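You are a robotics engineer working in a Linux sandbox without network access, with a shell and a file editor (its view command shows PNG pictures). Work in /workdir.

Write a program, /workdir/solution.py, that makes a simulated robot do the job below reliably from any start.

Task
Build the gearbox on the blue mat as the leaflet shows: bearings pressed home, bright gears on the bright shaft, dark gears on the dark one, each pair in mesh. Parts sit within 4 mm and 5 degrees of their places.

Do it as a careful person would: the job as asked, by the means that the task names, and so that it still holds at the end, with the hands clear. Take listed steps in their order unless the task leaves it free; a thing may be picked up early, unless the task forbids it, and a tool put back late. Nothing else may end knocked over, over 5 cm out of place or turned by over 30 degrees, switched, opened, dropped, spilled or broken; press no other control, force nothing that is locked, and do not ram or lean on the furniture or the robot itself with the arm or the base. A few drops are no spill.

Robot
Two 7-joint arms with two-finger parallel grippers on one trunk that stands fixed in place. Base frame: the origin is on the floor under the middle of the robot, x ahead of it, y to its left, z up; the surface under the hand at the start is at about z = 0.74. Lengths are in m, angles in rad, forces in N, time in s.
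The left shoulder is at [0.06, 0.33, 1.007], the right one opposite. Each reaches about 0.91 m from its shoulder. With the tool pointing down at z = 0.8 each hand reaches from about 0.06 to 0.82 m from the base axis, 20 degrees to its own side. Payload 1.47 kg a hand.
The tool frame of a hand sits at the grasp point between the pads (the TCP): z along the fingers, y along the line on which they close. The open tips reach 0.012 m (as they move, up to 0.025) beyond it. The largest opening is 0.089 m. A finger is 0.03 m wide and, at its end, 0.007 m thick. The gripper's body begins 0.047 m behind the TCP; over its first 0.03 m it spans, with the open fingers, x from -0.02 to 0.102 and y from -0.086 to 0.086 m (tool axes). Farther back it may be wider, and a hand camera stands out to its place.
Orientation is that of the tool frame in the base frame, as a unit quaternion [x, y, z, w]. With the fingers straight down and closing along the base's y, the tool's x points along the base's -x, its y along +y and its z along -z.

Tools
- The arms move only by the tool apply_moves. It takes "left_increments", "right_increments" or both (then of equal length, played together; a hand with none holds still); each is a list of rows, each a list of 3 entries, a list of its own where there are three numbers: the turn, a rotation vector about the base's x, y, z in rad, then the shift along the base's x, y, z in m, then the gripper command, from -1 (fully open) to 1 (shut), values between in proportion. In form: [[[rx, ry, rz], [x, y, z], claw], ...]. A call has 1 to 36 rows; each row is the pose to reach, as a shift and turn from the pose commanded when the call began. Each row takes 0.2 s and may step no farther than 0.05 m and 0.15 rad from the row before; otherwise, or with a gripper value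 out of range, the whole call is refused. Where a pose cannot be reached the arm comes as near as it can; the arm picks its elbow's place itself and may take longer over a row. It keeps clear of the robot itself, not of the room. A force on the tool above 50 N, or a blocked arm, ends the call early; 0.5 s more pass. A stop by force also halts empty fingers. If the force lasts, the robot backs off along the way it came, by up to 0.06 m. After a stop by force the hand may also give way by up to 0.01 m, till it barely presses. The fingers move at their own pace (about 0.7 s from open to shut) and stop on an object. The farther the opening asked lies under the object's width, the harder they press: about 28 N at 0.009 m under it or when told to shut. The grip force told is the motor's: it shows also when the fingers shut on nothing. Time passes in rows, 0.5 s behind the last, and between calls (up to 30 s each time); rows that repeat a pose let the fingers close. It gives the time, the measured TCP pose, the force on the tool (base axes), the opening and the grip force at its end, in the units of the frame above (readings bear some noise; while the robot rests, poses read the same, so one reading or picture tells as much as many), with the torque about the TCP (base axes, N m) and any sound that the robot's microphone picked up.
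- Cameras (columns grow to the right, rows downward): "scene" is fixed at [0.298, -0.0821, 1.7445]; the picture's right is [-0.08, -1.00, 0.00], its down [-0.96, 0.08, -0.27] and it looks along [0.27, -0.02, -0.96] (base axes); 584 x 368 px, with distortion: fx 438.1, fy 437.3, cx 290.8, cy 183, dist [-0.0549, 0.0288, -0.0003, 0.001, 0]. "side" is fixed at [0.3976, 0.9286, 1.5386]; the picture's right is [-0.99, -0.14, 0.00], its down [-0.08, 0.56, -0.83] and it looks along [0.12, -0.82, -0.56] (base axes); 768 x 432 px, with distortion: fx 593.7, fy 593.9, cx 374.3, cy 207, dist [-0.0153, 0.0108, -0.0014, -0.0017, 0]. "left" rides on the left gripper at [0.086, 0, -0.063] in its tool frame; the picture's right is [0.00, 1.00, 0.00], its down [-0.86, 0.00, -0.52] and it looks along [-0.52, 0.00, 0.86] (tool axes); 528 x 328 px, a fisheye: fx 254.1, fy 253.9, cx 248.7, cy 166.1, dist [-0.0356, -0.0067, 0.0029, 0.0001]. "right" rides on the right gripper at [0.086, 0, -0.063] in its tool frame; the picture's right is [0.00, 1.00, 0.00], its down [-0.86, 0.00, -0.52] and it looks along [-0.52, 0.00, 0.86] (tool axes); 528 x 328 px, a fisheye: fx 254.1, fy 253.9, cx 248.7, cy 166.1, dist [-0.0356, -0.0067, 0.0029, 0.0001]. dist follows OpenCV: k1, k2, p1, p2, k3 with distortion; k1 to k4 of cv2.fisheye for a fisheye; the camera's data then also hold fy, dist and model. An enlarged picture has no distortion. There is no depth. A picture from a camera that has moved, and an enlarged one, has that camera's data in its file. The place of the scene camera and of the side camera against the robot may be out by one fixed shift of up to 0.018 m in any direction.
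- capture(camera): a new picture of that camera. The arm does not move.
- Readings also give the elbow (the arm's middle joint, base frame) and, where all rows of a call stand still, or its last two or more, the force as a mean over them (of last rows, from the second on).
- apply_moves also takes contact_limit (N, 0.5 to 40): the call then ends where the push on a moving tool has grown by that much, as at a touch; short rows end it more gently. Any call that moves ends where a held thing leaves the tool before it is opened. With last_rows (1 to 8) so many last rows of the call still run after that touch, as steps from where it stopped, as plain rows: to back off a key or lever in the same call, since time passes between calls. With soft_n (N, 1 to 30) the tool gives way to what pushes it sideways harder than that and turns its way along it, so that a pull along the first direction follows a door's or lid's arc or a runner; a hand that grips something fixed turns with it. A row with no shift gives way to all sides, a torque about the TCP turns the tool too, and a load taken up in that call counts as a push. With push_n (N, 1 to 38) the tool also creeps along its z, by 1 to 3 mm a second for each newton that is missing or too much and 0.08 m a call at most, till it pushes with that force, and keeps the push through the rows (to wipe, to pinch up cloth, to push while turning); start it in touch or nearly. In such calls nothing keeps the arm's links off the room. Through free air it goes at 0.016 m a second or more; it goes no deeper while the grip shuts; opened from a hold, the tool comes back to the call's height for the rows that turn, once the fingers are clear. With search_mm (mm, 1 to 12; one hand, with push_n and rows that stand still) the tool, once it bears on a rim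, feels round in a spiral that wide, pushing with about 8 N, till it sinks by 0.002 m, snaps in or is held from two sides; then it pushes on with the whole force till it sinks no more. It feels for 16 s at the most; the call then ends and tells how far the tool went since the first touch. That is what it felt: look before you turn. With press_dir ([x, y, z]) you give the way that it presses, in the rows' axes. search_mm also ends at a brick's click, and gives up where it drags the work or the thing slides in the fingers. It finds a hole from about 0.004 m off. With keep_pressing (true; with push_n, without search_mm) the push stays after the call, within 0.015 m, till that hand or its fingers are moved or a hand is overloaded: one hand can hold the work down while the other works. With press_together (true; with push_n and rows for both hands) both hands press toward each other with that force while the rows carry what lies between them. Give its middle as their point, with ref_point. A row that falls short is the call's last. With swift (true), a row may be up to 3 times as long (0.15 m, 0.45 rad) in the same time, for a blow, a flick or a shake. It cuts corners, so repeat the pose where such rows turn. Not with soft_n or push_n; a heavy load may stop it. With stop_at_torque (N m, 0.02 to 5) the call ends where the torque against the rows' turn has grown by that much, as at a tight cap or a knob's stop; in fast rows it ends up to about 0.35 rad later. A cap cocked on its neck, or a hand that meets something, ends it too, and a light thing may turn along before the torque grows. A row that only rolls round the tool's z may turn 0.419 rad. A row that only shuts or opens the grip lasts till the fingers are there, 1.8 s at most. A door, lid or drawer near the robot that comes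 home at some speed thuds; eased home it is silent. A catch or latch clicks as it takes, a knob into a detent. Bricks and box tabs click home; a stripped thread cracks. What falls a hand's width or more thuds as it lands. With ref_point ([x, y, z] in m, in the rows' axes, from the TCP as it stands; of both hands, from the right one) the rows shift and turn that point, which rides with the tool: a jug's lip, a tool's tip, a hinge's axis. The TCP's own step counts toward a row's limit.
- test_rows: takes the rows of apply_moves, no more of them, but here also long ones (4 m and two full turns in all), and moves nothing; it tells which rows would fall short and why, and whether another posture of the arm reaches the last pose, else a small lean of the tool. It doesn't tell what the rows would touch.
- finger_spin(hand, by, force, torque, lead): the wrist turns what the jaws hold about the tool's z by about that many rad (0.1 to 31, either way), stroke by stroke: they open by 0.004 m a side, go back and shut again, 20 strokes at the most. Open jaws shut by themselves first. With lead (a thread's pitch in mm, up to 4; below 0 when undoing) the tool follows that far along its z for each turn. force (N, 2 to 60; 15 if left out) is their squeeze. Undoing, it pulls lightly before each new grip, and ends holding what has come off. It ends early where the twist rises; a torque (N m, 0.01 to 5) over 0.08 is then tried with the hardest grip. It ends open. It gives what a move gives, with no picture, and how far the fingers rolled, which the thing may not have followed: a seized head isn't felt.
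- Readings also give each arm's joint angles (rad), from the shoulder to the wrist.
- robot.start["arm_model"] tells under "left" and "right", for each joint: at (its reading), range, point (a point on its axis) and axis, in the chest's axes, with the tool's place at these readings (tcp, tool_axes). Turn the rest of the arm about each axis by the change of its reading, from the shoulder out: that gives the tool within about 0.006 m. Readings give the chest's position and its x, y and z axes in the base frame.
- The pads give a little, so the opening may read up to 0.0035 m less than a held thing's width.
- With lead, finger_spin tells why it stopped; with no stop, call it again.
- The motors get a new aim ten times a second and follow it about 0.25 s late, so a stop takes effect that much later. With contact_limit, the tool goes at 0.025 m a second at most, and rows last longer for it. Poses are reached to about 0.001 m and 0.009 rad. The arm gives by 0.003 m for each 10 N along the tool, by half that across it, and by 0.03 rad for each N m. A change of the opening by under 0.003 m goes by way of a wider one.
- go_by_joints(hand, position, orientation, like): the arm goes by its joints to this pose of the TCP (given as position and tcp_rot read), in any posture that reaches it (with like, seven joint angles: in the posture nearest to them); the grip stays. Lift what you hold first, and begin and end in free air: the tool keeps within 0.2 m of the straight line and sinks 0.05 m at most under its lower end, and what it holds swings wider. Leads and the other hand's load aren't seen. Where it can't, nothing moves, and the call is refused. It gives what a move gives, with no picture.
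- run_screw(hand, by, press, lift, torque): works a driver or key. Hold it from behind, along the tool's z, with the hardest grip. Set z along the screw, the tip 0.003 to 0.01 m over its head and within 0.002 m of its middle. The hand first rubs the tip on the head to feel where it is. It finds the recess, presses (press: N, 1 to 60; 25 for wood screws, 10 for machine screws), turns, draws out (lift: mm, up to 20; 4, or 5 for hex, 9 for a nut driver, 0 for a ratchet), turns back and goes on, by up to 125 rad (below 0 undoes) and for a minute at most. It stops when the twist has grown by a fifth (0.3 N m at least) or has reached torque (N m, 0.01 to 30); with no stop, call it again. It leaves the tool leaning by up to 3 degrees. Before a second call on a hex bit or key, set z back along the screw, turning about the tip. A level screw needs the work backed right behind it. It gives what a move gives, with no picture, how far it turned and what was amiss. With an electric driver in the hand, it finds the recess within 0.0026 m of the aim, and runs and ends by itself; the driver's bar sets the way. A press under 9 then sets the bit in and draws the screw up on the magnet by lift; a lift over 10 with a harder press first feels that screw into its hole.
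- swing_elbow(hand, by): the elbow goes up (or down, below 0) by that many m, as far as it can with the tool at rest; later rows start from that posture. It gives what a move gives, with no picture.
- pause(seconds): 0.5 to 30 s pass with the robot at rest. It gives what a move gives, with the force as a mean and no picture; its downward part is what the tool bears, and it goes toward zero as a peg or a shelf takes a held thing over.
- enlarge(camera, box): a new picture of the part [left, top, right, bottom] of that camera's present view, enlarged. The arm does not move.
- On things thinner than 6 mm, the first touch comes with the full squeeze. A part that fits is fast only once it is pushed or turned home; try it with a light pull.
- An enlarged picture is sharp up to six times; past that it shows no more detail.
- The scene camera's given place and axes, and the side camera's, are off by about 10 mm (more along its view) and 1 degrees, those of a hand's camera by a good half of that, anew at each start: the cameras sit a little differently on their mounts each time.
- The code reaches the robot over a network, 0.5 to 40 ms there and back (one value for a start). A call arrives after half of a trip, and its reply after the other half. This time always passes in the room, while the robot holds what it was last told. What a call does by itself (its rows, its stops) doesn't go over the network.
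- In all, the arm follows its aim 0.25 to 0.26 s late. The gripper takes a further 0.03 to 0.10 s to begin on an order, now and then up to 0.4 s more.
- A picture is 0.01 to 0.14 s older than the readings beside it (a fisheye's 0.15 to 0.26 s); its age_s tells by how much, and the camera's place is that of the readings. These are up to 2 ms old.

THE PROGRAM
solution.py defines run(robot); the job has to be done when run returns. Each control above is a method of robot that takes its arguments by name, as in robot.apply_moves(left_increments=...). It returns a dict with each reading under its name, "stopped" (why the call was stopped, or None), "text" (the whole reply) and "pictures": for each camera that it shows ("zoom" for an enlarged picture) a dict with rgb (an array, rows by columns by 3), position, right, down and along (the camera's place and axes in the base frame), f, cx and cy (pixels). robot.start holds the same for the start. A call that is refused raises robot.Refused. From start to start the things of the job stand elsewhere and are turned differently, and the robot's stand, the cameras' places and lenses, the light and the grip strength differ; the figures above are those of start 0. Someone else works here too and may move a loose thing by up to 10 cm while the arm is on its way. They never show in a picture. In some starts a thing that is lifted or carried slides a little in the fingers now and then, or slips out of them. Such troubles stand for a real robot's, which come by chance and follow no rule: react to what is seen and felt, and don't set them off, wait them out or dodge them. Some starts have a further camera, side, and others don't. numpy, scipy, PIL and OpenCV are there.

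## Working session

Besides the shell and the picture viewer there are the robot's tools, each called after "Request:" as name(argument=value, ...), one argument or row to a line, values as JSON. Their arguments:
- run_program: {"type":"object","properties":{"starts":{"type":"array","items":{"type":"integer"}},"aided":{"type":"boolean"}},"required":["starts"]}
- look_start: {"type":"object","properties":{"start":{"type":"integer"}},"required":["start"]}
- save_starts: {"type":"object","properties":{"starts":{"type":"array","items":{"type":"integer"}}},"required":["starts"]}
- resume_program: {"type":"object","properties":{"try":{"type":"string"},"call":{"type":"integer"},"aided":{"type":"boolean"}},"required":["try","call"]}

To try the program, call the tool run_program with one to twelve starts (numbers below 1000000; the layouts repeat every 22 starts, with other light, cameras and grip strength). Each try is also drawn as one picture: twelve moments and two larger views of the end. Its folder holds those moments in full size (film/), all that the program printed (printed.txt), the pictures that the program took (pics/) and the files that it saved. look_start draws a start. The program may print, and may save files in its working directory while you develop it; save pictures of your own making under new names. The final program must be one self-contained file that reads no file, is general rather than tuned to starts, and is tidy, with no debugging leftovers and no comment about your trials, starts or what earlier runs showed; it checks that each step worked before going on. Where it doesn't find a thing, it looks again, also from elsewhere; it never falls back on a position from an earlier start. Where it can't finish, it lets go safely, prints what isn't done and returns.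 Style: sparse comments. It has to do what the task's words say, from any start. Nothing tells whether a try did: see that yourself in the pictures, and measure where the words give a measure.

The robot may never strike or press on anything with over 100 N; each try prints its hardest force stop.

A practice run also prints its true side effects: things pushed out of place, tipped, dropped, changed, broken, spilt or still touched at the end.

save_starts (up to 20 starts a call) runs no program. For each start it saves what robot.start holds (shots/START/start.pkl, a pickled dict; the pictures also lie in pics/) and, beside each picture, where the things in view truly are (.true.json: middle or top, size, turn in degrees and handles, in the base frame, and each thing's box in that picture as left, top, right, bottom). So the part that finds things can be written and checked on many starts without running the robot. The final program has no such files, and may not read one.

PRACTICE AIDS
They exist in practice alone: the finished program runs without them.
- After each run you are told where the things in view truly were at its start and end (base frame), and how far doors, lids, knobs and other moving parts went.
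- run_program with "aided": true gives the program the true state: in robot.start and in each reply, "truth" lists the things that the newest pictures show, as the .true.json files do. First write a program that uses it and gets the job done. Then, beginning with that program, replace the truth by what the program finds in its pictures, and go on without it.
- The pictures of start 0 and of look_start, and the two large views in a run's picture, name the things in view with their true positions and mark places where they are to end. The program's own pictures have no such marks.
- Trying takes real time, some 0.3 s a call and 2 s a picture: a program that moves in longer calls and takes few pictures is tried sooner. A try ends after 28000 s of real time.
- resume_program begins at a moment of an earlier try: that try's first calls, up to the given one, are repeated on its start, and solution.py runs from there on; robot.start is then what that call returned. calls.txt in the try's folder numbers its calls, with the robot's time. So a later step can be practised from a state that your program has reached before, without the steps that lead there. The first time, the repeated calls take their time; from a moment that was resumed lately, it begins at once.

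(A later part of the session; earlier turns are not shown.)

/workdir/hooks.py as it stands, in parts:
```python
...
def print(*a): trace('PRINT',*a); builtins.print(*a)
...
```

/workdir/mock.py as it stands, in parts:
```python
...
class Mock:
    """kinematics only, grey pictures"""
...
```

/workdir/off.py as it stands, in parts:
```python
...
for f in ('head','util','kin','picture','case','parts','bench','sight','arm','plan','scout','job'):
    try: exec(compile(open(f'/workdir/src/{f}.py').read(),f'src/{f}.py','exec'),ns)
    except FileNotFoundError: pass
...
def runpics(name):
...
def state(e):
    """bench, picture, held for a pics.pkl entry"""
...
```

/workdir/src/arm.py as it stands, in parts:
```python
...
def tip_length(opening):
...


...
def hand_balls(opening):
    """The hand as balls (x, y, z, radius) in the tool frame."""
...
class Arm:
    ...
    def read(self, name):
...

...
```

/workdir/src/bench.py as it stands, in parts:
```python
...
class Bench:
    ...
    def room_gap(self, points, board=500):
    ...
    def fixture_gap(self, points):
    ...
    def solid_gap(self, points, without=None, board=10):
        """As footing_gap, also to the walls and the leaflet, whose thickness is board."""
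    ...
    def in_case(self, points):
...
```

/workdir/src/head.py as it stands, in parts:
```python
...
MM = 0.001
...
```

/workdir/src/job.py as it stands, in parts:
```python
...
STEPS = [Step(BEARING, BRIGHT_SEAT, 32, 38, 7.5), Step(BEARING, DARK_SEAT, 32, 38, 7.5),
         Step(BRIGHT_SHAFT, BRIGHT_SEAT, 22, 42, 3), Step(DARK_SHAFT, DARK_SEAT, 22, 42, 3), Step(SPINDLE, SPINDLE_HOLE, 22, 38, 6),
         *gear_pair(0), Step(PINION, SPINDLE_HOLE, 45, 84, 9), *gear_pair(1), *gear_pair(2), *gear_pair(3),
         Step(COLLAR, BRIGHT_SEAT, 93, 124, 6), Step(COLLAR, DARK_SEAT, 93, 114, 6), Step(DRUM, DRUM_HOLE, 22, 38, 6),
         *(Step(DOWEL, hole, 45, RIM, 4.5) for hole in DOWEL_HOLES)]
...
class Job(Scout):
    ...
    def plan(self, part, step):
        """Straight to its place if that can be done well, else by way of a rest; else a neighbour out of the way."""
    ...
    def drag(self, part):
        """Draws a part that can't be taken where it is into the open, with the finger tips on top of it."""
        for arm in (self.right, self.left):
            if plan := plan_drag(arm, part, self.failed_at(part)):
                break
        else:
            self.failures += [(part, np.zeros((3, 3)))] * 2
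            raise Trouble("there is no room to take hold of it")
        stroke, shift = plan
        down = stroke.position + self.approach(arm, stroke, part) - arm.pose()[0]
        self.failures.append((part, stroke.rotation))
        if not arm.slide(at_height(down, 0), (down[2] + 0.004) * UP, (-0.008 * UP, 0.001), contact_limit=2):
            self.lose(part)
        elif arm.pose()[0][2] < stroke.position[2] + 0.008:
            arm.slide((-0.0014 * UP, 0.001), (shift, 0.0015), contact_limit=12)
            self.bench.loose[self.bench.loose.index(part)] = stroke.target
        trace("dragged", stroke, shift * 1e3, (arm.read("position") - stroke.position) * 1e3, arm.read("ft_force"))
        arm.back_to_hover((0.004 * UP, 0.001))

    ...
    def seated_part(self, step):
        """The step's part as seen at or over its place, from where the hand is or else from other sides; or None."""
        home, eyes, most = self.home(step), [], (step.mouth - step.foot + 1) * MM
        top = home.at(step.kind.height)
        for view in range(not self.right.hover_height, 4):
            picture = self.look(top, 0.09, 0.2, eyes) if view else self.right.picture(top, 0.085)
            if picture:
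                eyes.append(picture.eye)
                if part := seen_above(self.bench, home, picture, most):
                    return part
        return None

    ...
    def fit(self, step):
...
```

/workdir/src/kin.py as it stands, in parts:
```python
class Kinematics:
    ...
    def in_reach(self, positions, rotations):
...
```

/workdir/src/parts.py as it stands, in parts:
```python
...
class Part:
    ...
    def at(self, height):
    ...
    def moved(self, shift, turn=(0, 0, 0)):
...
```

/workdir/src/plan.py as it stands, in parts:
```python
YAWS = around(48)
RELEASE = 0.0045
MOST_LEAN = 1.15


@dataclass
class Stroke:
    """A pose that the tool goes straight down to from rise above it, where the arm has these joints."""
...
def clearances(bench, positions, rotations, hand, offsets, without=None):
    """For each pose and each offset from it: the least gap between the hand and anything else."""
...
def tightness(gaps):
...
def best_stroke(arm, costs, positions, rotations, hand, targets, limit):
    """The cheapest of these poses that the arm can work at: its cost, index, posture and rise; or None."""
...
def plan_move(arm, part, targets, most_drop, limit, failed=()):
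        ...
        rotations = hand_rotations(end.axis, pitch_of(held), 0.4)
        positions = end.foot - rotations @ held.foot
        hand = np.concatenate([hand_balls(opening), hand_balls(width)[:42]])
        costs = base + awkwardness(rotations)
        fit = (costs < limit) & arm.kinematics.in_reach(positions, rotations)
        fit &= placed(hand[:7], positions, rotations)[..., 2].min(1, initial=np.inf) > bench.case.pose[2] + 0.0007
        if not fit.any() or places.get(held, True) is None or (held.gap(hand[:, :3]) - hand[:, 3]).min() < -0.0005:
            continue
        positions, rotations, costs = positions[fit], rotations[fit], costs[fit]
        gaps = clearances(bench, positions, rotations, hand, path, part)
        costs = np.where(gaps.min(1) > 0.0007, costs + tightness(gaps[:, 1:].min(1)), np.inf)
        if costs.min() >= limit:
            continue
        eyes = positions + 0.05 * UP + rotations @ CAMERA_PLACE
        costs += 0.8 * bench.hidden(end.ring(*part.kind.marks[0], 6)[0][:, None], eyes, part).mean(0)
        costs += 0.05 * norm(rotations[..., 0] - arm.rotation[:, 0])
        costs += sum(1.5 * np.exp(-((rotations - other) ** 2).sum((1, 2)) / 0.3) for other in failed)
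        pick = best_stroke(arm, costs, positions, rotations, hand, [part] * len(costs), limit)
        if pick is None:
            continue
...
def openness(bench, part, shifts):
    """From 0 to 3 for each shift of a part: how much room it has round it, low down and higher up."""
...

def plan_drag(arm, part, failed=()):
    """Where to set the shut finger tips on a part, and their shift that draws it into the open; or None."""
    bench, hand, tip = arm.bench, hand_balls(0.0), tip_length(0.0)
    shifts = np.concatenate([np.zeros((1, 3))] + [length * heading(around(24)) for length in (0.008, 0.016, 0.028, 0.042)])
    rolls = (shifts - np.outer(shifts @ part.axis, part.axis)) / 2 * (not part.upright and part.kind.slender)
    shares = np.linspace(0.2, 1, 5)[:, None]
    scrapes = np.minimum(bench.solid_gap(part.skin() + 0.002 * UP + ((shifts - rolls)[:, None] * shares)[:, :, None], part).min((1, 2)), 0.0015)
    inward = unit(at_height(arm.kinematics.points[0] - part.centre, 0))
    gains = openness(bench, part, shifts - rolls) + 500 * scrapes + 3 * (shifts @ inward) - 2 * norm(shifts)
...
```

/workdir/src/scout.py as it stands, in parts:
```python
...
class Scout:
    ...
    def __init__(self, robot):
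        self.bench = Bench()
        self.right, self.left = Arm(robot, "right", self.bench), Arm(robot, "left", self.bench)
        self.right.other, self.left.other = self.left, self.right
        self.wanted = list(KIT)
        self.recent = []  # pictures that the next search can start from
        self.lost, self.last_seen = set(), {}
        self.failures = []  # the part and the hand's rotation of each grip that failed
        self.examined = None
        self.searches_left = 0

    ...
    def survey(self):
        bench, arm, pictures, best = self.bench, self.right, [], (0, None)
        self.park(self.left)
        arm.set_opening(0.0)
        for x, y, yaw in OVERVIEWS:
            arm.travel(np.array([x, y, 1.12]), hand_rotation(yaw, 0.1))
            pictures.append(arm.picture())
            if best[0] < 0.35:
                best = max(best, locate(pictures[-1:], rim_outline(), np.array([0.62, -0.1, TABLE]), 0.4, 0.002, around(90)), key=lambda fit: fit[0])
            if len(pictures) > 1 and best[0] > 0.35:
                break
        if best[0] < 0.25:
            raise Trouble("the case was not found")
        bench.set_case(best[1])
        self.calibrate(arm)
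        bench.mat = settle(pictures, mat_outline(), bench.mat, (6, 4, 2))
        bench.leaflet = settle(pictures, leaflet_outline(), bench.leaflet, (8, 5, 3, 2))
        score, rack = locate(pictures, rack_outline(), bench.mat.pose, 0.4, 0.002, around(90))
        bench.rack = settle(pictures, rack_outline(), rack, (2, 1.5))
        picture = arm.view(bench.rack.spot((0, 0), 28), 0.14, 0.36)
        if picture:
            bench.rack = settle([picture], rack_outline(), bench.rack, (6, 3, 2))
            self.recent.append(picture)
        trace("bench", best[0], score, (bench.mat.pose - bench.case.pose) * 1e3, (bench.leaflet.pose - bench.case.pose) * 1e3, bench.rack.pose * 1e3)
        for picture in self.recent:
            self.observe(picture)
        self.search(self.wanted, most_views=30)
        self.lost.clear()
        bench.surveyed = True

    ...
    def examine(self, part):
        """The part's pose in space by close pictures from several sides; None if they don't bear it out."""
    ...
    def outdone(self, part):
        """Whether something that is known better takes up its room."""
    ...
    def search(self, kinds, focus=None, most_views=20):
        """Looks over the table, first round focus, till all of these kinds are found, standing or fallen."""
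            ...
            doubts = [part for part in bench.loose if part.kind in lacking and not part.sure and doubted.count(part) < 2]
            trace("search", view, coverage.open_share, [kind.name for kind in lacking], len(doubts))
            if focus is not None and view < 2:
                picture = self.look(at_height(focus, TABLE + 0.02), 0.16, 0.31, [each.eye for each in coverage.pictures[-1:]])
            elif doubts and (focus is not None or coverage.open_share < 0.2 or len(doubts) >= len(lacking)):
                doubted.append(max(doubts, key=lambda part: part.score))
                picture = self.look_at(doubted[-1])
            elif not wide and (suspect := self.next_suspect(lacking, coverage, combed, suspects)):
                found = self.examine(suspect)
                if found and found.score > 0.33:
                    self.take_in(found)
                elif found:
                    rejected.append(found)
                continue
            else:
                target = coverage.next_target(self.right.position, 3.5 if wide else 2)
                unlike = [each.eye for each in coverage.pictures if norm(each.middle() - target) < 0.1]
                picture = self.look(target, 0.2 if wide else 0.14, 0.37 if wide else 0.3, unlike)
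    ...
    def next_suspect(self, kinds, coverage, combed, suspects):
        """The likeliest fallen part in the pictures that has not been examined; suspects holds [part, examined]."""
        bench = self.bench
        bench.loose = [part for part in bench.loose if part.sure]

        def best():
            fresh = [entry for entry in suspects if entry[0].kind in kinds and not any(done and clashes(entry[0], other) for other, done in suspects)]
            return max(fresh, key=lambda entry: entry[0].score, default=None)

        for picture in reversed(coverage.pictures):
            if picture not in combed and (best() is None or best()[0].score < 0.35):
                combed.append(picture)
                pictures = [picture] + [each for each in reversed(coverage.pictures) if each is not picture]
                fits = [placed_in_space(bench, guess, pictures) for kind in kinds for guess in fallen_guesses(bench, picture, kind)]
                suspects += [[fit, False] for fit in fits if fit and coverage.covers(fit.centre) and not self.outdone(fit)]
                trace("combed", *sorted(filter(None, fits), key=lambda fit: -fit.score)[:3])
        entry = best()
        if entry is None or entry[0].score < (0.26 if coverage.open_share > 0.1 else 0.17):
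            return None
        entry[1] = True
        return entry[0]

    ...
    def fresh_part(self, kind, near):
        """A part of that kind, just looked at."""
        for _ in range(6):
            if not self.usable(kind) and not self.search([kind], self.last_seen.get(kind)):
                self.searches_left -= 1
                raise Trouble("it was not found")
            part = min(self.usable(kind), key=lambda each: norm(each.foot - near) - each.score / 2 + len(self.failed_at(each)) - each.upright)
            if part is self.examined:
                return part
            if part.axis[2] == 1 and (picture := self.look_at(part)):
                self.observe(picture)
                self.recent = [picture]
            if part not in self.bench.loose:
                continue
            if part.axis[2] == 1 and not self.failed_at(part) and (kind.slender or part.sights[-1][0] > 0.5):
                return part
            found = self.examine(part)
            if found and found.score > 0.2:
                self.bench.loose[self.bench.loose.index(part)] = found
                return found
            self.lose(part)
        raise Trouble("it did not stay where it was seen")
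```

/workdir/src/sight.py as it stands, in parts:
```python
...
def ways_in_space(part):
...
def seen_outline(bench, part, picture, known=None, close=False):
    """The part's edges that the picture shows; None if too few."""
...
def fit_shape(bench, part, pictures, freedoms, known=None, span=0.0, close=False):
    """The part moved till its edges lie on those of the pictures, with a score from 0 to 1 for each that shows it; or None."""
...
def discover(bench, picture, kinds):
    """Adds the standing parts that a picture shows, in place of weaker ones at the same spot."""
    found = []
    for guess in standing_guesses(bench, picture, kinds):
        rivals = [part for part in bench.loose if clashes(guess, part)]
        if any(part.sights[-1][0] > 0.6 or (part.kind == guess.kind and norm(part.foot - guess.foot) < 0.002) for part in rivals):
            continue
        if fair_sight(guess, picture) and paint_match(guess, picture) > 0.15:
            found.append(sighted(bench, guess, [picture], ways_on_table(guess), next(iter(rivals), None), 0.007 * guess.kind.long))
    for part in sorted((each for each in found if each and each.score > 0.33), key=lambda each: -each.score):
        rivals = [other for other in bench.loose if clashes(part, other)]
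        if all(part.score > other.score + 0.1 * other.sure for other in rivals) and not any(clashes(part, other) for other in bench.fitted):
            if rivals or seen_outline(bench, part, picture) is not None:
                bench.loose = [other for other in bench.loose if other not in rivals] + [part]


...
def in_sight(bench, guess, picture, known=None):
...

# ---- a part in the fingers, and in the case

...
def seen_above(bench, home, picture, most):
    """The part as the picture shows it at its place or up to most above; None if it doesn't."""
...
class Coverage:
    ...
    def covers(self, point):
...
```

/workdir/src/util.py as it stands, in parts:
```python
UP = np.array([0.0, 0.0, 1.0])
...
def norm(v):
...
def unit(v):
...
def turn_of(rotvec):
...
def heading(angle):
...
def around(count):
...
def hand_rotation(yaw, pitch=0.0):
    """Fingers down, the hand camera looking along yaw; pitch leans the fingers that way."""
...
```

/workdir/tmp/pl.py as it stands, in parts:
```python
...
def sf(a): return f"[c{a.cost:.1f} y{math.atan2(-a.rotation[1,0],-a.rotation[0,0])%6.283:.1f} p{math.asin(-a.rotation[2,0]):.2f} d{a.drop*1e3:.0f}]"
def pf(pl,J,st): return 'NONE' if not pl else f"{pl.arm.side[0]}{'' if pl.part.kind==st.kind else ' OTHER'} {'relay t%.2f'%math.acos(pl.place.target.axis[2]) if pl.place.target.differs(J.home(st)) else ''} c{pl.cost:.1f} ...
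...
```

Request:
run_program(
  starts=[18,40,62,84],
  aided=true,
)

```text
start 18: the program ran to its end; ended at 199 s after 105 calls; force stops 0; side effects: none; picture: runs/031_start18/film.png
truly, at the start (base frame, m): long bright shaft middle [0.728, -0.301, 0.796], turned -89.0 degrees; dark shaft middle [0.729, -0.347, 0.791], turned -89.0 degrees; short yellow-plated spindle middle [0.554, -0.332, 0.771], turned -78.0 degrees; shift drum middle [0.574, -0.404, 0.782], turned -45.0 degrees; bronze thrust collar middle [0.5, -0.365, 0.744], turned -120.0 degrees; bronze thrust collar middle [0.52, -0.421, 0.744], turned 71.0 degrees; bright red-ringed gear middle [0.482, -0.199, 0.746], turned 139.0 degrees; dark red-ringed gear middle [0.56, 0.226, 0.746], turned 4.0 degrees; bright yellow-ringed gear middle [0.719, -0.174, 0.746], turned -91.0 degrees; dark yellow-ringed gear middle [0.426, -0.106, 0.746], turned 25.0 degrees; bright green-ringed gear middle [0.745, 0.166, 0.746], turned 179.0 degrees; dark green-ringed gear middle [0.592, -0.271, 0.746], turned 52.0 degrees; bright blue-ringed gear middle [0.556, 0.06, 0.746], turned -53.0 degrees; dark blue-ringed gear middle [0.715, 0.014, 0.746], turned 45.0 degrees; white-ringed kick pinion middle [0.648, 0.193, 0.746], turned 14.0 degrees; ball bearing middle [0.518, -0.492, 0.745], turned -167.0 degrees
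truly, at the end (base frame, m): long bright shaft middle [0.728, -0.301, 0.796], turned -89.0 degrees; dark shaft middle [0.729, -0.347, 0.791], turned -89.0 degrees; short yellow-plated spindle middle [0.554, -0.332, 0.771], turned -78.0 degrees; shift drum middle [0.574, -0.404, 0.782], turned -45.0 degrees; bronze thrust collar middle [0.5, -0.365, 0.744], turned -120.0 degrees; bronze thrust collar middle [0.52, -0.421, 0.744], turned 71.0 degrees; hollow dowel middle [0.705, -0.23, 0.75], turned 56.0 degrees; bright red-ringed gear middle [0.482, -0.199, 0.746], turned 139.0 degrees; dark red-ringed gear middle [0.56, 0.226, 0.746], turned 4.0 degrees; bright yellow-ringed gear middle [0.719, -0.174, 0.746], turned -91.0 degrees; dark yellow-ringed gear middle [0.426, -0.106, 0.746], turned 25.0 degrees; bright green-ringed gear middle [0.745, 0.166, 0.746], turned 179.0 degrees; dark green-ringed gear middle [0.592, -0.271, 0.746], turned 52.0 degrees; bright blue-ringed gear middle [0.556, 0.06, 0.746], turned -53.0 degrees; dark blue-ringed gear middle [0.715, 0.014, 0.746], turned 45.0 degrees; white-ringed kick pinion middle [0.648, 0.193, 0.746], turned 14.0 degrees

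start 40: the program ran to its end; ended at 229 s after 119 calls; force stops 0; side effects: none; picture: runs/031_start40/film.png
truly, at the start (base frame, m): long bright shaft middle [0.728, -0.301, 0.796], turned -89.0 degrees; dark shaft middle [0.729, -0.347, 0.791], turned -89.0 degrees; short yellow-plated spindle middle [0.554, -0.332, 0.771], turned -78.0 degrees; shift drum middle [0.574, -0.404, 0.782], turned -45.0 degrees; bronze thrust collar middle [0.5, -0.364, 0.744], turned -120.0 degrees; bronze thrust collar middle [0.52, -0.421, 0.744], turned 71.0 degrees; hollow dowel middle [0.698, -0.237, 0.75], turned 57.0 degrees; bright red-ringed gear middle [0.482, -0.198, 0.746], turned 139.0 degrees; dark red-ringed gear middle [0.56, 0.227, 0.746], turned 4.0 degrees; bright yellow-ringed gear middle [0.719, -0.174, 0.746], turned -91.0 degrees; dark yellow-ringed gear middle [0.426, -0.106, 0.746], turned 25.0 degrees; bright green-ringed gear middle [0.745, 0.166, 0.746], turned 179.0 degrees; dark green-ringed gear middle [0.593, -0.271, 0.746], turned 52.0 degrees; bright blue-ringed gear middle [0.556, 0.06, 0.746], turned -53.0 degrees; dark blue-ringed gear middle [0.715, 0.015, 0.746], turned 45.0 degrees; white-ringed kick pinion middle [0.648, 0.193, 0.746], turned 14.0 degrees
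truly, at the end (base frame, m): long bright shaft middle [0.728, -0.301, 0.796], turned -89.0 degrees; dark shaft middle [0.729, -0.347, 0.791], turned -89.0 degrees; short yellow-plated spindle middle [0.554, -0.332, 0.771], turned -78.0 degrees; shift drum middle [0.574, -0.404, 0.782], turned -45.0 degrees; bronze thrust collar middle [0.5, -0.364, 0.744], turned -120.0 degrees; bronze thrust collar middle [0.52, -0.421, 0.744], turned 71.0 degrees; hollow dowel middle [0.701, -0.23, 0.75], turned 56.0 degrees; bright red-ringed gear middle [0.482, -0.198, 0.746], turned 139.0 degrees; dark red-ringed gear middle [0.56, 0.227, 0.746], turned 4.0 degrees; bright yellow-ringed gear middle [0.719, -0.174, 0.746], turned -91.0 degrees; dark yellow-ringed gear middle [0.426, -0.106, 0.746], turned 25.0 degrees; bright green-ringed gear middle [0.745, 0.166, 0.746], turned 179.0 degrees; dark green-ringed gear middle [0.593, -0.271, 0.746], turned 52.0 degrees; bright blue-ringed gear middle [0.556, 0.06, 0.746], turned -53.0 degrees; dark blue-ringed gear middle [0.715, 0.015, 0.746], turned 45.0 degrees; white-ringed kick pinion middle [0.648, 0.193, 0.746], turned 14.0 degrees

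start 62: the program ran to its end; ended at 206 s after 106 calls; force stops 0; side effects: none; picture: runs/031_start62/film.png
truly, at the start (base frame, m): long bright shaft middle [0.728, -0.301, 0.796], turned -89.0 degrees; dark shaft middle [0.729, -0.347, 0.791], turned -89.0 degrees; short yellow-plated spindle middle [0.554, -0.332, 0.771], turned -78.0 degrees; shift drum middle [0.574, -0.404, 0.782], turned -45.0 degrees; bronze thrust collar middle [0.5, -0.365, 0.744], turned -120.0 degrees; bronze thrust collar middle [0.52, -0.421, 0.744], turned 71.0 degrees; hollow dowel middle [0.698, -0.237, 0.75], turned 57.0 degrees; bright red-ringed gear middle [0.482, -0.199, 0.746], turned 139.0 degrees; dark red-ringed gear middle [0.56, 0.226, 0.746], turned 4.0 degrees; bright yellow-ringed gear middle [0.719, -0.174, 0.746], turned -91.0 degrees; dark yellow-ringed gear middle [0.426, -0.106, 0.746], turned 25.0 degrees; bright green-ringed gear middle [0.745, 0.166, 0.746], turned 179.0 degrees; dark green-ringed gear middle [0.592, -0.271, 0.746], turned 52.0 degrees; bright blue-ringed gear middle [0.556, 0.06, 0.746], turned -53.0 degrees; dark blue-ringed gear middle [0.715, 0.014, 0.746], turned 45.0 degrees; white-ringed kick pinion middle [0.648, 0.193, 0.746], turned 14.0 degrees
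truly, at the end (base frame, m): long bright shaft middle [0.728, -0.301, 0.796], turned -89.0 degrees; dark shaft middle [0.729, -0.347, 0.791], turned -89.0 degrees; short yellow-plated spindle middle [0.554, -0.332, 0.771], turned -78.0 degrees; shift drum middle [0.574, -0.404, 0.782], turned -45.0 degrees; bronze thrust collar middle [0.5, -0.365, 0.744], turned -120.0 degrees; bronze thrust collar middle [0.52, -0.421, 0.744], turned 71.0 degrees; hollow dowel middle [0.698, -0.231, 0.75], turned 49.0 degrees; bright red-ringed gear middle [0.482, -0.199, 0.746], turned 139.0 degrees; dark red-ringed gear middle [0.56, 0.226, 0.746], turned 4.0 degrees; bright yellow-ringed gear middle [0.719, -0.174, 0.746], turned -91.0 degrees; dark yellow-ringed gear middle [0.426, -0.106, 0.746], turned 25.0 degrees; bright green-ringed gear middle [0.745, 0.166, 0.746], turned 179.0 degrees; dark green-ringed gear middle [0.592, -0.271, 0.746], turned 52.0 degrees; bright blue-ringed gear middle [0.556, 0.06, 0.746], turned -53.0 degrees; dark blue-ringed gear middle [0.715, 0.014, 0.746], turned 45.0 degrees; white-ringed kick pinion middle [0.648, 0.193, 0.746], turned 14.0 degrees

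start 84: the program ran to its end; ended at 200 s after 106 calls; force stops 0; side effects: none; picture: runs/031_start84/film.png
truly, at the start (base frame, m): long bright shaft middle [0.728, -0.301, 0.796], turned -89.0 degrees; dark shaft middle [0.729, -0.347, 0.791], turned -89.0 degrees; short yellow-plated spindle middle [0.554, -0.332, 0.771], turned -78.0 degrees; shift drum middle [0.574, -0.404, 0.782], turned -45.0 degrees; bronze thrust collar middle [0.5, -0.365, 0.744], turned -120.0 degrees; bronze thrust collar middle [0.52, -0.421, 0.744], turned 71.0 degrees; bright red-ringed gear middle [0.482, -0.199, 0.746], turned 139.0 degrees; dark red-ringed gear middle [0.56, 0.226, 0.746], turned 4.0 degrees; bright yellow-ringed gear middle [0.719, -0.174, 0.746], turned -91.0 degrees; dark yellow-ringed gear middle [0.426, -0.106, 0.746], turned 25.0 degrees; bright green-ringed gear middle [0.745, 0.166, 0.746], turned 179.0 degrees; dark green-ringed gear middle [0.592, -0.271, 0.746], turned 52.0 degrees; bright blue-ringed gear middle [0.556, 0.06, 0.746], turned -53.0 degrees; dark blue-ringed gear middle [0.715, 0.014, 0.746], turned 45.0 degrees; white-ringed kick pinion middle [0.648, 0.193, 0.746], turned 14.0 degrees; ball bearing middle [0.518, -0.492, 0.745], turned -167.0 degrees
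truly, at the end (base frame, m): long bright shaft middle [0.728, -0.301, 0.796], turned -89.0 degrees; dark shaft middle [0.729, -0.347, 0.791], turned -89.0 degrees; short yellow-plated spindle middle [0.554, -0.332, 0.771], turned -78.0 degrees; shift drum middle [0.574, -0.404, 0.782], turned -45.0 degrees; bronze thrust collar middle [0.5, -0.365, 0.744], turned -120.0 degrees; bronze thrust collar middle [0.52, -0.421, 0.744], turned 71.0 degrees; hollow dowel middle [0.694, -0.223, 0.75], turned 52.0 degrees; bright red-ringed gear middle [0.482, -0.199, 0.746], turned 139.0 degrees; dark red-ringed gear middle [0.56, 0.226, 0.746], turned 4.0 degrees; bright yellow-ringed gear middle [0.719, -0.174, 0.746], turned -91.0 degrees; dark yellow-ringed gear middle [0.426, -0.106, 0.746], turned 25.0 degrees; bright green-ringed gear middle [0.745, 0.166, 0.746], turned 179.0 degrees; dark green-ringed gear middle [0.592, -0.271, 0.746], turned 52.0 degrees; bright blue-ringed gear middle [0.556, 0.06, 0.746], turned -53.0 degrees; dark blue-ringed gear middle [0.715, 0.014, 0.746], turned 45.0 degrees; white-ringed kick pinion middle [0.648, 0.193, 0.746], turned 14.0 degrees
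```

```bash
cd /workdir && for n in 18 40 62 84; do echo == $n; grep -E "STROKE|lying|EXC" runs/031_start$n/log.txt | cut -d' ' -f4- | cut -c1-250; done
```

```text
== 18
STROKE th45 way35 al6 lat4 press0.7 len8 pitch0.00 touch True [ 0.07  0.16 -0.  ] F [-0.7 -0.3  3.2] under [ 57.54 -74.92  -3.9 ] 0 after [3.54 3.08 0.1 ] 0 None
STROKE th20 way10 al6 lat0 press0.7 len8 pitch0.00 touch True [ 0.06 -0.45 -0.  ] F [-0.7  0.5  0.9] under [ 54. -78.  -4.] 0 after [1. 0. 0.] 0 None
STROKE th20 way10 al6 lat0 press0.7 len8 pitch0.00 touch True [ 0.46  0.05 -0.  ] F [-1.4 -0.6  3.6] under [7. 0. 0.] 1 after [6. 0. 0.] 0 None
STROKE th10 way10 al6 lat4 press0.7 len8 pitch0.00 touch True [-0.44 -0.89  0.1 ] F [0.1 0.4 1.2] under [20.06 63.   -3.9 ] 0 after [4.06 1.   0.1 ] 0 None
STROKE th10 way190 al-6 lat0 press0.7 len8 pitch0.00 touch True [-1.29  0.04  0.3 ] F [-0.4 -1.1  0.7] under [-2.  0.  0.] 0 after [-2.  0.  0.] 0 None
STROKE th10 way30 al0 lat0 press0.7 len8 pitch0.00 touch True [ 0.1 -0.8  0.1] F [-0.4 -1.5  2.5] under [4. 3. 0.] 1 after [3. 4. 0.] 0 None
STROKE th10 way190 al-8 lat4 press0.7 len8 pitch0.00 touch True [ 0.09  0.54 -0.1 ] F [ 0.8  1.2 -0.7] under [2. 1. 0.] 0 after [2. 1. 0.] 0 None
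STROKE th100 way10 al0 lat0 press0.7 len8 pitch0.00 touch True [-0.2  0.5 -0. ] F [-1.6  0.7  2.6] under [13. 57. -4.] 0 after [2. 1. 0.] 0 None
STROKE th10 way190 al0 lat0 press0.7 len8 pitch0.00 touch True [-0.8 -0.3 -0.1] F [0.3 0.6 2.4] under [-3. -1.  0.] 1 after [-4. -1.  0.] 0 None
STROKE th100 way100 al11 lat0 press1.5 len18 pitch0.00 touch True [-0.69  0.07 -0.1 ] F [ 2.4 -8.2  3.8] under [0. 4. 1.] 17 after [1. 1. 0.] 0 None
== 40
STROKE th45 way35 al6 lat4 press2.0 len8 pitch0.00 touch True [ 0.17 -0.65  3.52] F [ 0.2 -0.1  0. ] under [ 58.74 -75.84  -3.98] 0 after [ 0.74 -0.84  0.02] 0 None
STROKE th20 way10 al6 lat0 press2.0 len8 pitch0.00 touch True [ 0.76 -1.35 26.12] F [0.9 0.7 1.2] under [0. 0. 0.] 0 after [0. 0. 0.] 0 None
STROKE th20 way10 al6 lat0 press2.0 len8 pitch0.00 touch True [-0.34  0.65 25.92] F [-0.8  2.6 -0.9] under [0. 0. 0.] 0 after [0. 0. 0.] 0 None
STROKE th10 way10 al6 lat4 press2.0 len8 pitch0.00 touch True [ 0.08 -0.72  0.12] F [-1.4 -0.1  3.6] under [ 7.98 -0.13  0.02] 1 after [ 7.98 -0.13  0.02] 0 None
STROKE th10 way190 al-6 lat0 press2.0 len8 pitch0.00 touch True [0.71 0.44 0.12] F [1.2 2.  4.4] under [-4. -1.  0.] 1 after [-5. -1.  0.] 0 None
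STROKE th10 way30 al0 lat0 press2.0 len8 pitch0.00 touch True [ 1.1  -0.9  -0.08] F [-0.4 -1.   2.9] under [6. 3. 0.] 2 after [5. 3. 0.] 0 None
STROKE th10 way190 al-8 lat4 press2.0 len8 pitch0.00 touch True [-0.11 -1.46 -0.18] F [1.5 0.2 3.4] under [-6. -1.  0.] 1 after [-6. -1.  0.] 0 None
STROKE th100 way10 al0 lat0 press2.0 len8 pitch0.00 touch True [ 0.1   0.   -0.08] F [0.3 0.1 3.3] under [9. 2. 0.] 0 after [8. 1. 0.] 0 None
STROKE th10 way190 al0 lat0 press2.0 len8 pitch0.00 touch True [ 1.6  -1.1  -0.08] F [ 1.4 -0.5  3.6] under [-5. -1.  0.] 1 after [-6. -1.  0.] 0 None
STROKE th100 way100 al11 lat0 press1.5 len18 pitch0.00 touch True [ 0.41 -0.73  0.02] F [ 0.6 -4.   4.6] under [-1.  9.  1.] 17 after [-1.  5.  0.] 0 None
== 62
STROKE th45 way35 al6 lat4 press1.5 len8 pitch0.00 touch True [ 0.37 -0.22 -0.25] F [-0.7  0.4  3.4] under [ 58.33 -75.9   -4.05] 0 after [ 7.33  3.1  -0.05] 0 None
STROKE th20 way10 al6 lat0 press1.5 len8 pitch0.00 touch True [ 0.26 -1.35 -0.35] F [-1.6 -1.4  4.5] under [7. 2. 0.] 1 after [7. 2. 0.] 0 None
STROKE th20 way10 al6 lat0 press1.5 len8 pitch0.00 touch True [-0.04 -0.55  0.25] F [-0.8 -0.7  2.9] under [5. 0. 0.] 1 after [5. 0. 0.] 0 None
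STROKE th10 way10 al6 lat4 press1.5 len8 pitch0.00 touch True [ 0.42 -0.3  -0.25] F [-0.5 -0.9  2.7] under [ 7.62  0.49 -0.05] 1 after [ 6.62  0.49 -0.05] 0 None
STROKE th10 way190 al-6 lat0 press1.5 len8 pitch0.00 touch True [ 0.31 -1.16  0.05] F [ 0.8 -0.4  2.7] under [-5. -2.  0.] 0 after [-5. -2.  0.] 0 None
STROKE th10 way30 al0 lat0 press1.5 len8 pitch0.00 touch True [-0.2  -1.   -0.25] F [-1.9 -0.5  3.6] under [5. 3. 0.] 0 after [5. 3. 0.] 0 None
STROKE th10 way190 al-8 lat4 press1.5 len8 pitch0.00 touch True [ 0.39 -0.36 -0.05] F [ 1.2 -0.7  2.6] under [-6. -1.  0.] 0 after [-7. -1.  0.] 0 None
STROKE th100 way10 al0 lat0 press1.5 len8 pitch0.00 touch True [-0.1  -0.6  -0.15] F [-0.8 -0.2  3.4] under [8. 2. 0.] 1 after [8. 2. 0.] 0 None
STROKE th10 way190 al0 lat0 press1.5 len8 pitch0.00 touch True [ 0.7  -0.6   0.05] F [ 1.2 -0.1  3.8] under [-6. -1.  0.] 1 after [-7. -2.  0.] 0 None
STROKE th100 way100 al11 lat0 press1.5 len18 pitch0.00 touch True [ 0.71 -0.13  0.05] F [-0.8 -4.2  3.8] under [0. 8. 1.] 25 after [-1.  5.  0.] 0 None
== 84
STROKE th45 way35 al6 lat4 press1.0 len8 pitch0.00 touch True [-0.1  -0.86  2.61] F [ 0.6 -0.9  0.9] under [ 58.46 -75.74  -3.89] 0 after [ 0.46 -0.74  0.11] 0 None
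STROKE th20 way10 al6 lat0 press1.0 len8 pitch0.00 touch True [ 0.56 -0.55 26.31] F [-0.5 -0.4 -0.1] under [0. 0. 0.] 0 after [0. 0. 0.] 0 None
STROKE th20 way10 al6 lat0 press1.0 len8 pitch0.00 touch True [ 0.26 -0.15 26.11] F [-0.3  0.   0.7] under [0. 0. 0.] 0 after [0. 0. 0.] 0 None
STROKE th10 way10 al6 lat4 press1.0 len8 pitch0.00 touch True [ 0.33 -0.35 -0.09] F [-0.3  0.1  2.4] under [21.23 62.64 -3.89] 0 after [6.23 0.64 0.11] 0 None
STROKE th10 way190 al-6 lat0 press1.0 len8 pitch0.00 touch True [ 1.11 -0.06 -0.19] F [1.1 0.7 3.2] under [-3. -2.  0.] 1 after [-4. -2.  0.] 0 None
STROKE th10 way30 al0 lat0 press1.0 len8 pitch0.00 touch True [ 1.1  -0.9   0.11] F [-0.6 -0.9  3.4] under [4. 2. 0.] 1 after [4. 2. 0.] 0 None
STROKE th10 way190 al-8 lat4 press1.0 len8 pitch0.00 touch True [ 0.29 -0.66  0.21] F [0.5 1.9 2.1] under [-4.  0.  0.] 1 after [-4. -1.  0.] 0 None
STROKE th100 way10 al0 lat0 press1.0 len8 pitch0.00 touch True [1.1  0.2  0.21] F [-0.9  0.9  3.2] under [4. 1. 1.] 16 after [1. 0. 0.] 0 None
STROKE th10 way190 al0 lat0 press1.0 len8 pitch0.00 touch True [0.1  0.6  0.11] F [0.7 0.6 2.4] under [-5. -1.  0.] 1 after [-5. -1.  0.] 0 None
STROKE th100 way100 al11 lat0 press1.5 len18 pitch0.00 touch True [ 0.81 -0.23  0.01] F [ 1.8 -2.   1.7] under [-2. 15.  0.] 1 after [-2. 15.  0.] 0 None
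```

```bash
cd /workdir
python - <<'E'
def sub(f,a,b):
    s=open(f'/workdir/src/{f}.py').read(); assert s.count(a)==1,(f,a,s.count(a)); open(f'/workdir/src/{f}.py','w').write(s.replace(a,b))
s=open('/workdir/src/plan.py').read(); s=s[:s.index('def plan_drag')]
s+='''def drag_shifts(bench, part, shoulder):
    """The finger tips' shifts that give a part more room, the best first: the gain, the shift, and the part's own shift."""
    kind = part.kind
    lengths = (0.008,) if kind.slender and part.upright else (0.009, 0.018, 0.03, 0.042)
    shifts = np.concatenate([np.zeros((1, 3))] + [length * heading(around(24)) for length in lengths])
    moves = (shifts - np.outer(shifts @ part.axis, part.axis)) / 2 if kind.slender and not part.upright else shifts
    scrapes = bench.solid_gap(part.skin() + 0.002 * UP + (moves[:, None] * DRAG_SHARES)[:, :, None], part).min((1, 2))
    gains = openness(bench, part, moves) + 500 * np.minimum(scrapes, 0.0015) + 4 * moves @ unit(shoulder - part.centre) - 3 * norm(shifts)
    return [(gains[index] - gains[0], shifts[index], moves[index]) for index in np.argsort(-gains) if gains[index] > gains[0] + 0.05]


def touches(part):
    """Poses of the shut hand with its tips on a part: their positions and rotations, and the point of the tips that touches."""
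    leans = turn_of([lean * way for lean in (0.3, 0.6) for way in heading(around(8))])
    rotations = np.concatenate([hand_rotation(YAWS), *(leans[:, None] @ hand_rotation(YAWS[::3]))])
    pads = np.array([(x, y, tip_length(0.0)) for x in (-0.011, -0.007, 0, 0.007, 0.011) for y in (-0.0045, -0.002, 0, 0.002, 0.0045)])
    heights = rotations[:, 2] @ pads.T
    turns, points = np.nonzero(heights < heights.min(1, keepdims=True) + 0.0003)
    top = part.at(part.kind.height) if part.upright else part.centre + min(part.kind.holds[0][0] * MM, np.ptp(part.skin()[:, 2]) / 2) * UP
    return top - np.einsum("nij,nj->ni", rotations[turns], pads[points]), rotations[turns], pads[points]


def plan_drag(arm, part, failed):
    """Where to set the shut finger tips on a part, and their shift that slides or rolls it into the open; or None."""
    bench, hand, best, limit = arm.bench, hand_balls(0.0), None, 8.0
    positions, rotations, pads = touches(part)
    gaps = clearances(bench, positions, rotations, hand, np.array([0, 0.006, 0.014, 0.03, 0.05])[:, None] * UP, part).min(1)
    costs = 0.5 * np.arccos(np.minimum(-rotations[:, 2, 2], 1)) + tightness(gaps) + norm(pads[:, :2] * [10, 40])
    costs += sum(np.exp(-((rotations - other) ** 2).sum((1, 2)) / 0.1) for other in failed)
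    costs[(gaps < 0.001) | ~arm.kinematics.in_reach(positions, rotations)] = np.inf
    for gain, shift, move in drag_shifts(bench, part, arm.kinematics.points[0]):
        trail = part.kind.slender * (0.006 * unit(shift) if part.upright else move)
        backed = (abs(pads - trail @ rotations - [0, 0, tip_length(0.0)]) < [0.0135, 0.006, 0.001]).all(1)
        totals = np.where(backed, costs + 0.5 / gain, np.inf)
        if (fit := totals < limit).any():
            gaps = clearances(bench, positions[fit], rotations[fit], hand, DRAG_SHARES * shift, part).min(1)
            totals[fit] += np.where(gaps > 0.001, 0.5 * tightness(gaps), np.inf)
        if found := best_stroke(arm, totals, positions, rotations, hand, [part] * len(totals), limit):
            limit, index, joints, rise = found
            best = Stroke(limit, positions[index], rotations[index], joints, rise, 0.0, None, part.moved(0.8 * move)), shift
    return best
'''
open('/workdir/src/plan.py','w').write(s)
sub('plan','MOST_LEAN = 1.15\n','MOST_LEAN = 1.15\nDRAG_SHARES = np.linspace(0.2, 1, 5)[:, None]\n')
sub('plan','''        positions, rotations, costs = positions[fit], rotations[fit], costs[fit]
        gaps = clearances(bench, positions, rotations, hand, path, part)
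        costs = np.where(gaps.min(1) > 0.0007, costs + tightness(gaps[:, 1:].min(1)), np.inf)
        if costs.min() >= limit:''','''        for balls in (hand[:42:3], hand):
            fit[fit] = clearances(bench, positions[fit], rotations[fit], balls, path[:1], part)[:, 0] > 0.0007
        positions, rotations, costs = positions[fit], rotations[fit], costs[fit]
        gaps = clearances(bench, positions, rotations, hand, path[1:], part).min(1)
        costs = np.where(gaps > 0.0007, costs + tightness(gaps), np.inf)
        if costs.min(initial=np.inf) >= limit:''')
sub('job','(-0.0014 * UP, 0.001), (shift, 0.0015)','(-0.0017 * UP, 0.001), (shift, 0.0015)')
sub('job','stroke.position[2] + 0.008:','stroke.position[2] + (0.002 if part.upright else 0.008):')
sub('scout','''                self.searches_left -= 1
''','''                self.searches_left, self.failures = self.searches_left - 1, []
''')
# background
sub('sight','''# ---- a part in the fingers''','''def newness(bench, part, earlier):
    """The part with its scores lowered by as much as earlier pictures show of it: then it is only a feature of the fixtures."""
    skin = part.skin()
    if min(bench.fixture_gap(skin).min(), bench.room_gap(skin).min()) > 0.004 and not bench.in_case(part.centre):
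        return part
    fits = [fit_shape(bench, part, [picture], 0.3 * ways_in_space(part)) for picture in earlier if in_sight(bench, part, picture)]
    shown = np.mean([fit.score for fit in fits if fit] or [0])
    return replace(part, sights=tuple((score - shown, eye) for score, eye in part.sights))


# ---- a part in the fingers''')
sub('sight','''            if rivals or seen_outline(bench, part, picture) is not None:''','''            if (rivals or seen_outline(bench, part, picture) is not None) and (part.kind.long or bench.fixture_gap(part.skin()).min() > -0.004):''')
sub('scout','''                found = self.examine(suspect)
''','''                found = self.examine(suspect) and newness(bench, self.examined, self.earlier)
''')
sub('scout','''                suspects += [[fit, False] for fit in fits if fit and coverage.covers(fit.centre) and not self.outdone(fit)]
''','''                fits = [newness(bench, fit, self.earlier) for fit in fits if fit and fit.score > 0.17 and coverage.covers(fit.centre)]
                suspects += [[fit, False] for fit in fits if not self.outdone(fit)]
''')
sub('scout','''        self.lost, self.last_seen''','''        self.earlier = []  # pictures of the fixtures with nothing fallen on them
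        self.lost, self.last_seen''')
sub('scout','''        self.search(self.wanted, most_views=30)
''','''        pictures = self.recent
        self.search(self.wanted, most_views=30)
        self.earlier = pictures
''')
sub('job','''                if part := seen_above(self.bench, home, picture, most):
''','''                if part := seen_above(self.bench, home, picture, most):
                    self.earlier = self.earlier[:5] + self.earlier[5:][-2:] + [picture]
''')
E
grep -n "self.examined" src/*.py; timeout 300 python - <<'E'
import sys; sys.argv=['x']
exec(open('/workdir/tmp/pl.py').read().split("if __name__")[0])
def trace(*a): pass
E=runpics('028_start18'); e=E[146]; B,_,_=state(e)
J=Job(Mock(18,ns)); J.bench=J.left.bench=J.right.bench=B
p=B.loose[0]; full=list(B.fitted); hand=hand_balls(0.0)
th=math.radians(45); R=hand_rotation(np.array([th]))
for dy in (0,-0.001,-0.002):
  pos=p.at(20)+0.006*heading(th)+0.0035*heading(th+math.pi/2)+tip_length(0)*UP+[0,dy,0]
  print('manual',dy,clearances(B,pos[None],R,hand,np.array([0,0.003,0.006,0.014,0.026,0.03,0.05])[:,None]*UP,p)*1e3)
for k in range(4):
    t=time.time(); pl=J.plan(p,STEPS[-1]); print(pf(pl,J,STEPS[-1]),round(time.time()-t,1))
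    if pl: break
    t=time.time(); d=plan_drag(J.right,p,[])
    print(sf(d[0]),d[0].rotation[:,2],(d[0].position-p.centre)*1e3,d[1]*1e3,clearances(B,d[0].position[None],d[0].rotation[None],hand,np.array([0,0.006,0.014,0.03,0.05])[:,None]*UP,p)*1e3,time.time()-t)
    B.loose=[d[0].target]; p=B.loose[0]
E
```

```text
src/job.py:70:        self.examined, self.recent = None, []
src/scout.py:17:        self.examined = None
src/scout.py:127:        self.examined = max(filter(None, fits), key=lambda fit: fit.score + 0.03 * (fit.axis[2] == 1), default=None)
src/scout.py:129:        return self.examined
src/scout.py:160:                found = self.examine(suspect) and newness(bench, self.examined, self.earlier)
src/scout.py:214:            if part is self.examined:
manual 0 [[-13.77 -13.65 -12.67  -7.12   2.25   4.59  17.39]]
manual -0.001 [[-14.71 -14.58 -13.48  -7.62   1.55   4.29  17.11]]
manual -0.002 [[-15.64 -15.49 -14.27  -8.07   0.87   3.75  16.8 ]]
NONE 8.0Traceback (most recent call last):
  File "<stdin>", line 15, in <module>
TypeError: 'NoneType' object is not subscriptable
```

```bash
cd /workdir; ls; wc -l src/*.py; ls tmp | head -100; ls runs 2>/dev/null | tail -5
```

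```text
build.py
c1.py
dev.py
hooks.py
mock.py
off.py
old
pics
runs
shots
solution.py
src
start0
tmp
   255 src/arm.py
   131 src/bench.py
   141 src/case.py
    15 src/head.py
   366 src/job.py
    99 src/kin.py
   172 src/parts.py
   175 src/picture.py
   239 src/plan.py
   228 src/scout.py
   382 src/sight.py
    44 src/util.py
  2247 total
a.py
a.txt
b.txt
ba.pkl
ba2.pkl
bg.py
cal0.pkl
cal1.pkl
cal14.pkl
cal15.pkl
cal29.pkl
cal9.pkl
case0.pkl
case1.pkl
case10.pkl
case11.pkl
case2.pkl
case3.pkl
case4.pkl
case5.pkl
case6.pkl
case7.pkl
case8.pkl
case9.pkl
cent.pkl
drop.py
dv.py
f.py
fc.py
ft.py
ftrue.pkl
ld.py
lock0
lock1
lock2
lock3
log.pkl
log.txt
loose0.pkl
loose1.pkl
loose14.pkl
loose15.pkl
loose29.pkl
loose9.pkl
m.png
m1.png
m2.png
n0.png
n1.py
n2.py
n6.png
o1.txt
o2.txt
p.py
pd.py
pics.pkl
pl.py
pr.py
q.py
rack0.pkl
rack1.pkl
rack14.pkl
rack15.pkl
rack29.pkl
rack9.pkl
rad.py
rect.py
rect2.py
rf.py
rl.py
rows.pkl
sl.py
sum.py
t.py
t2.py
t3.py
tr.py
v.py
x1.py
x_dow.py
x_drag.py
x_drag2.py
030_start84
031_start18
031_start40
031_start62
031_start84
```

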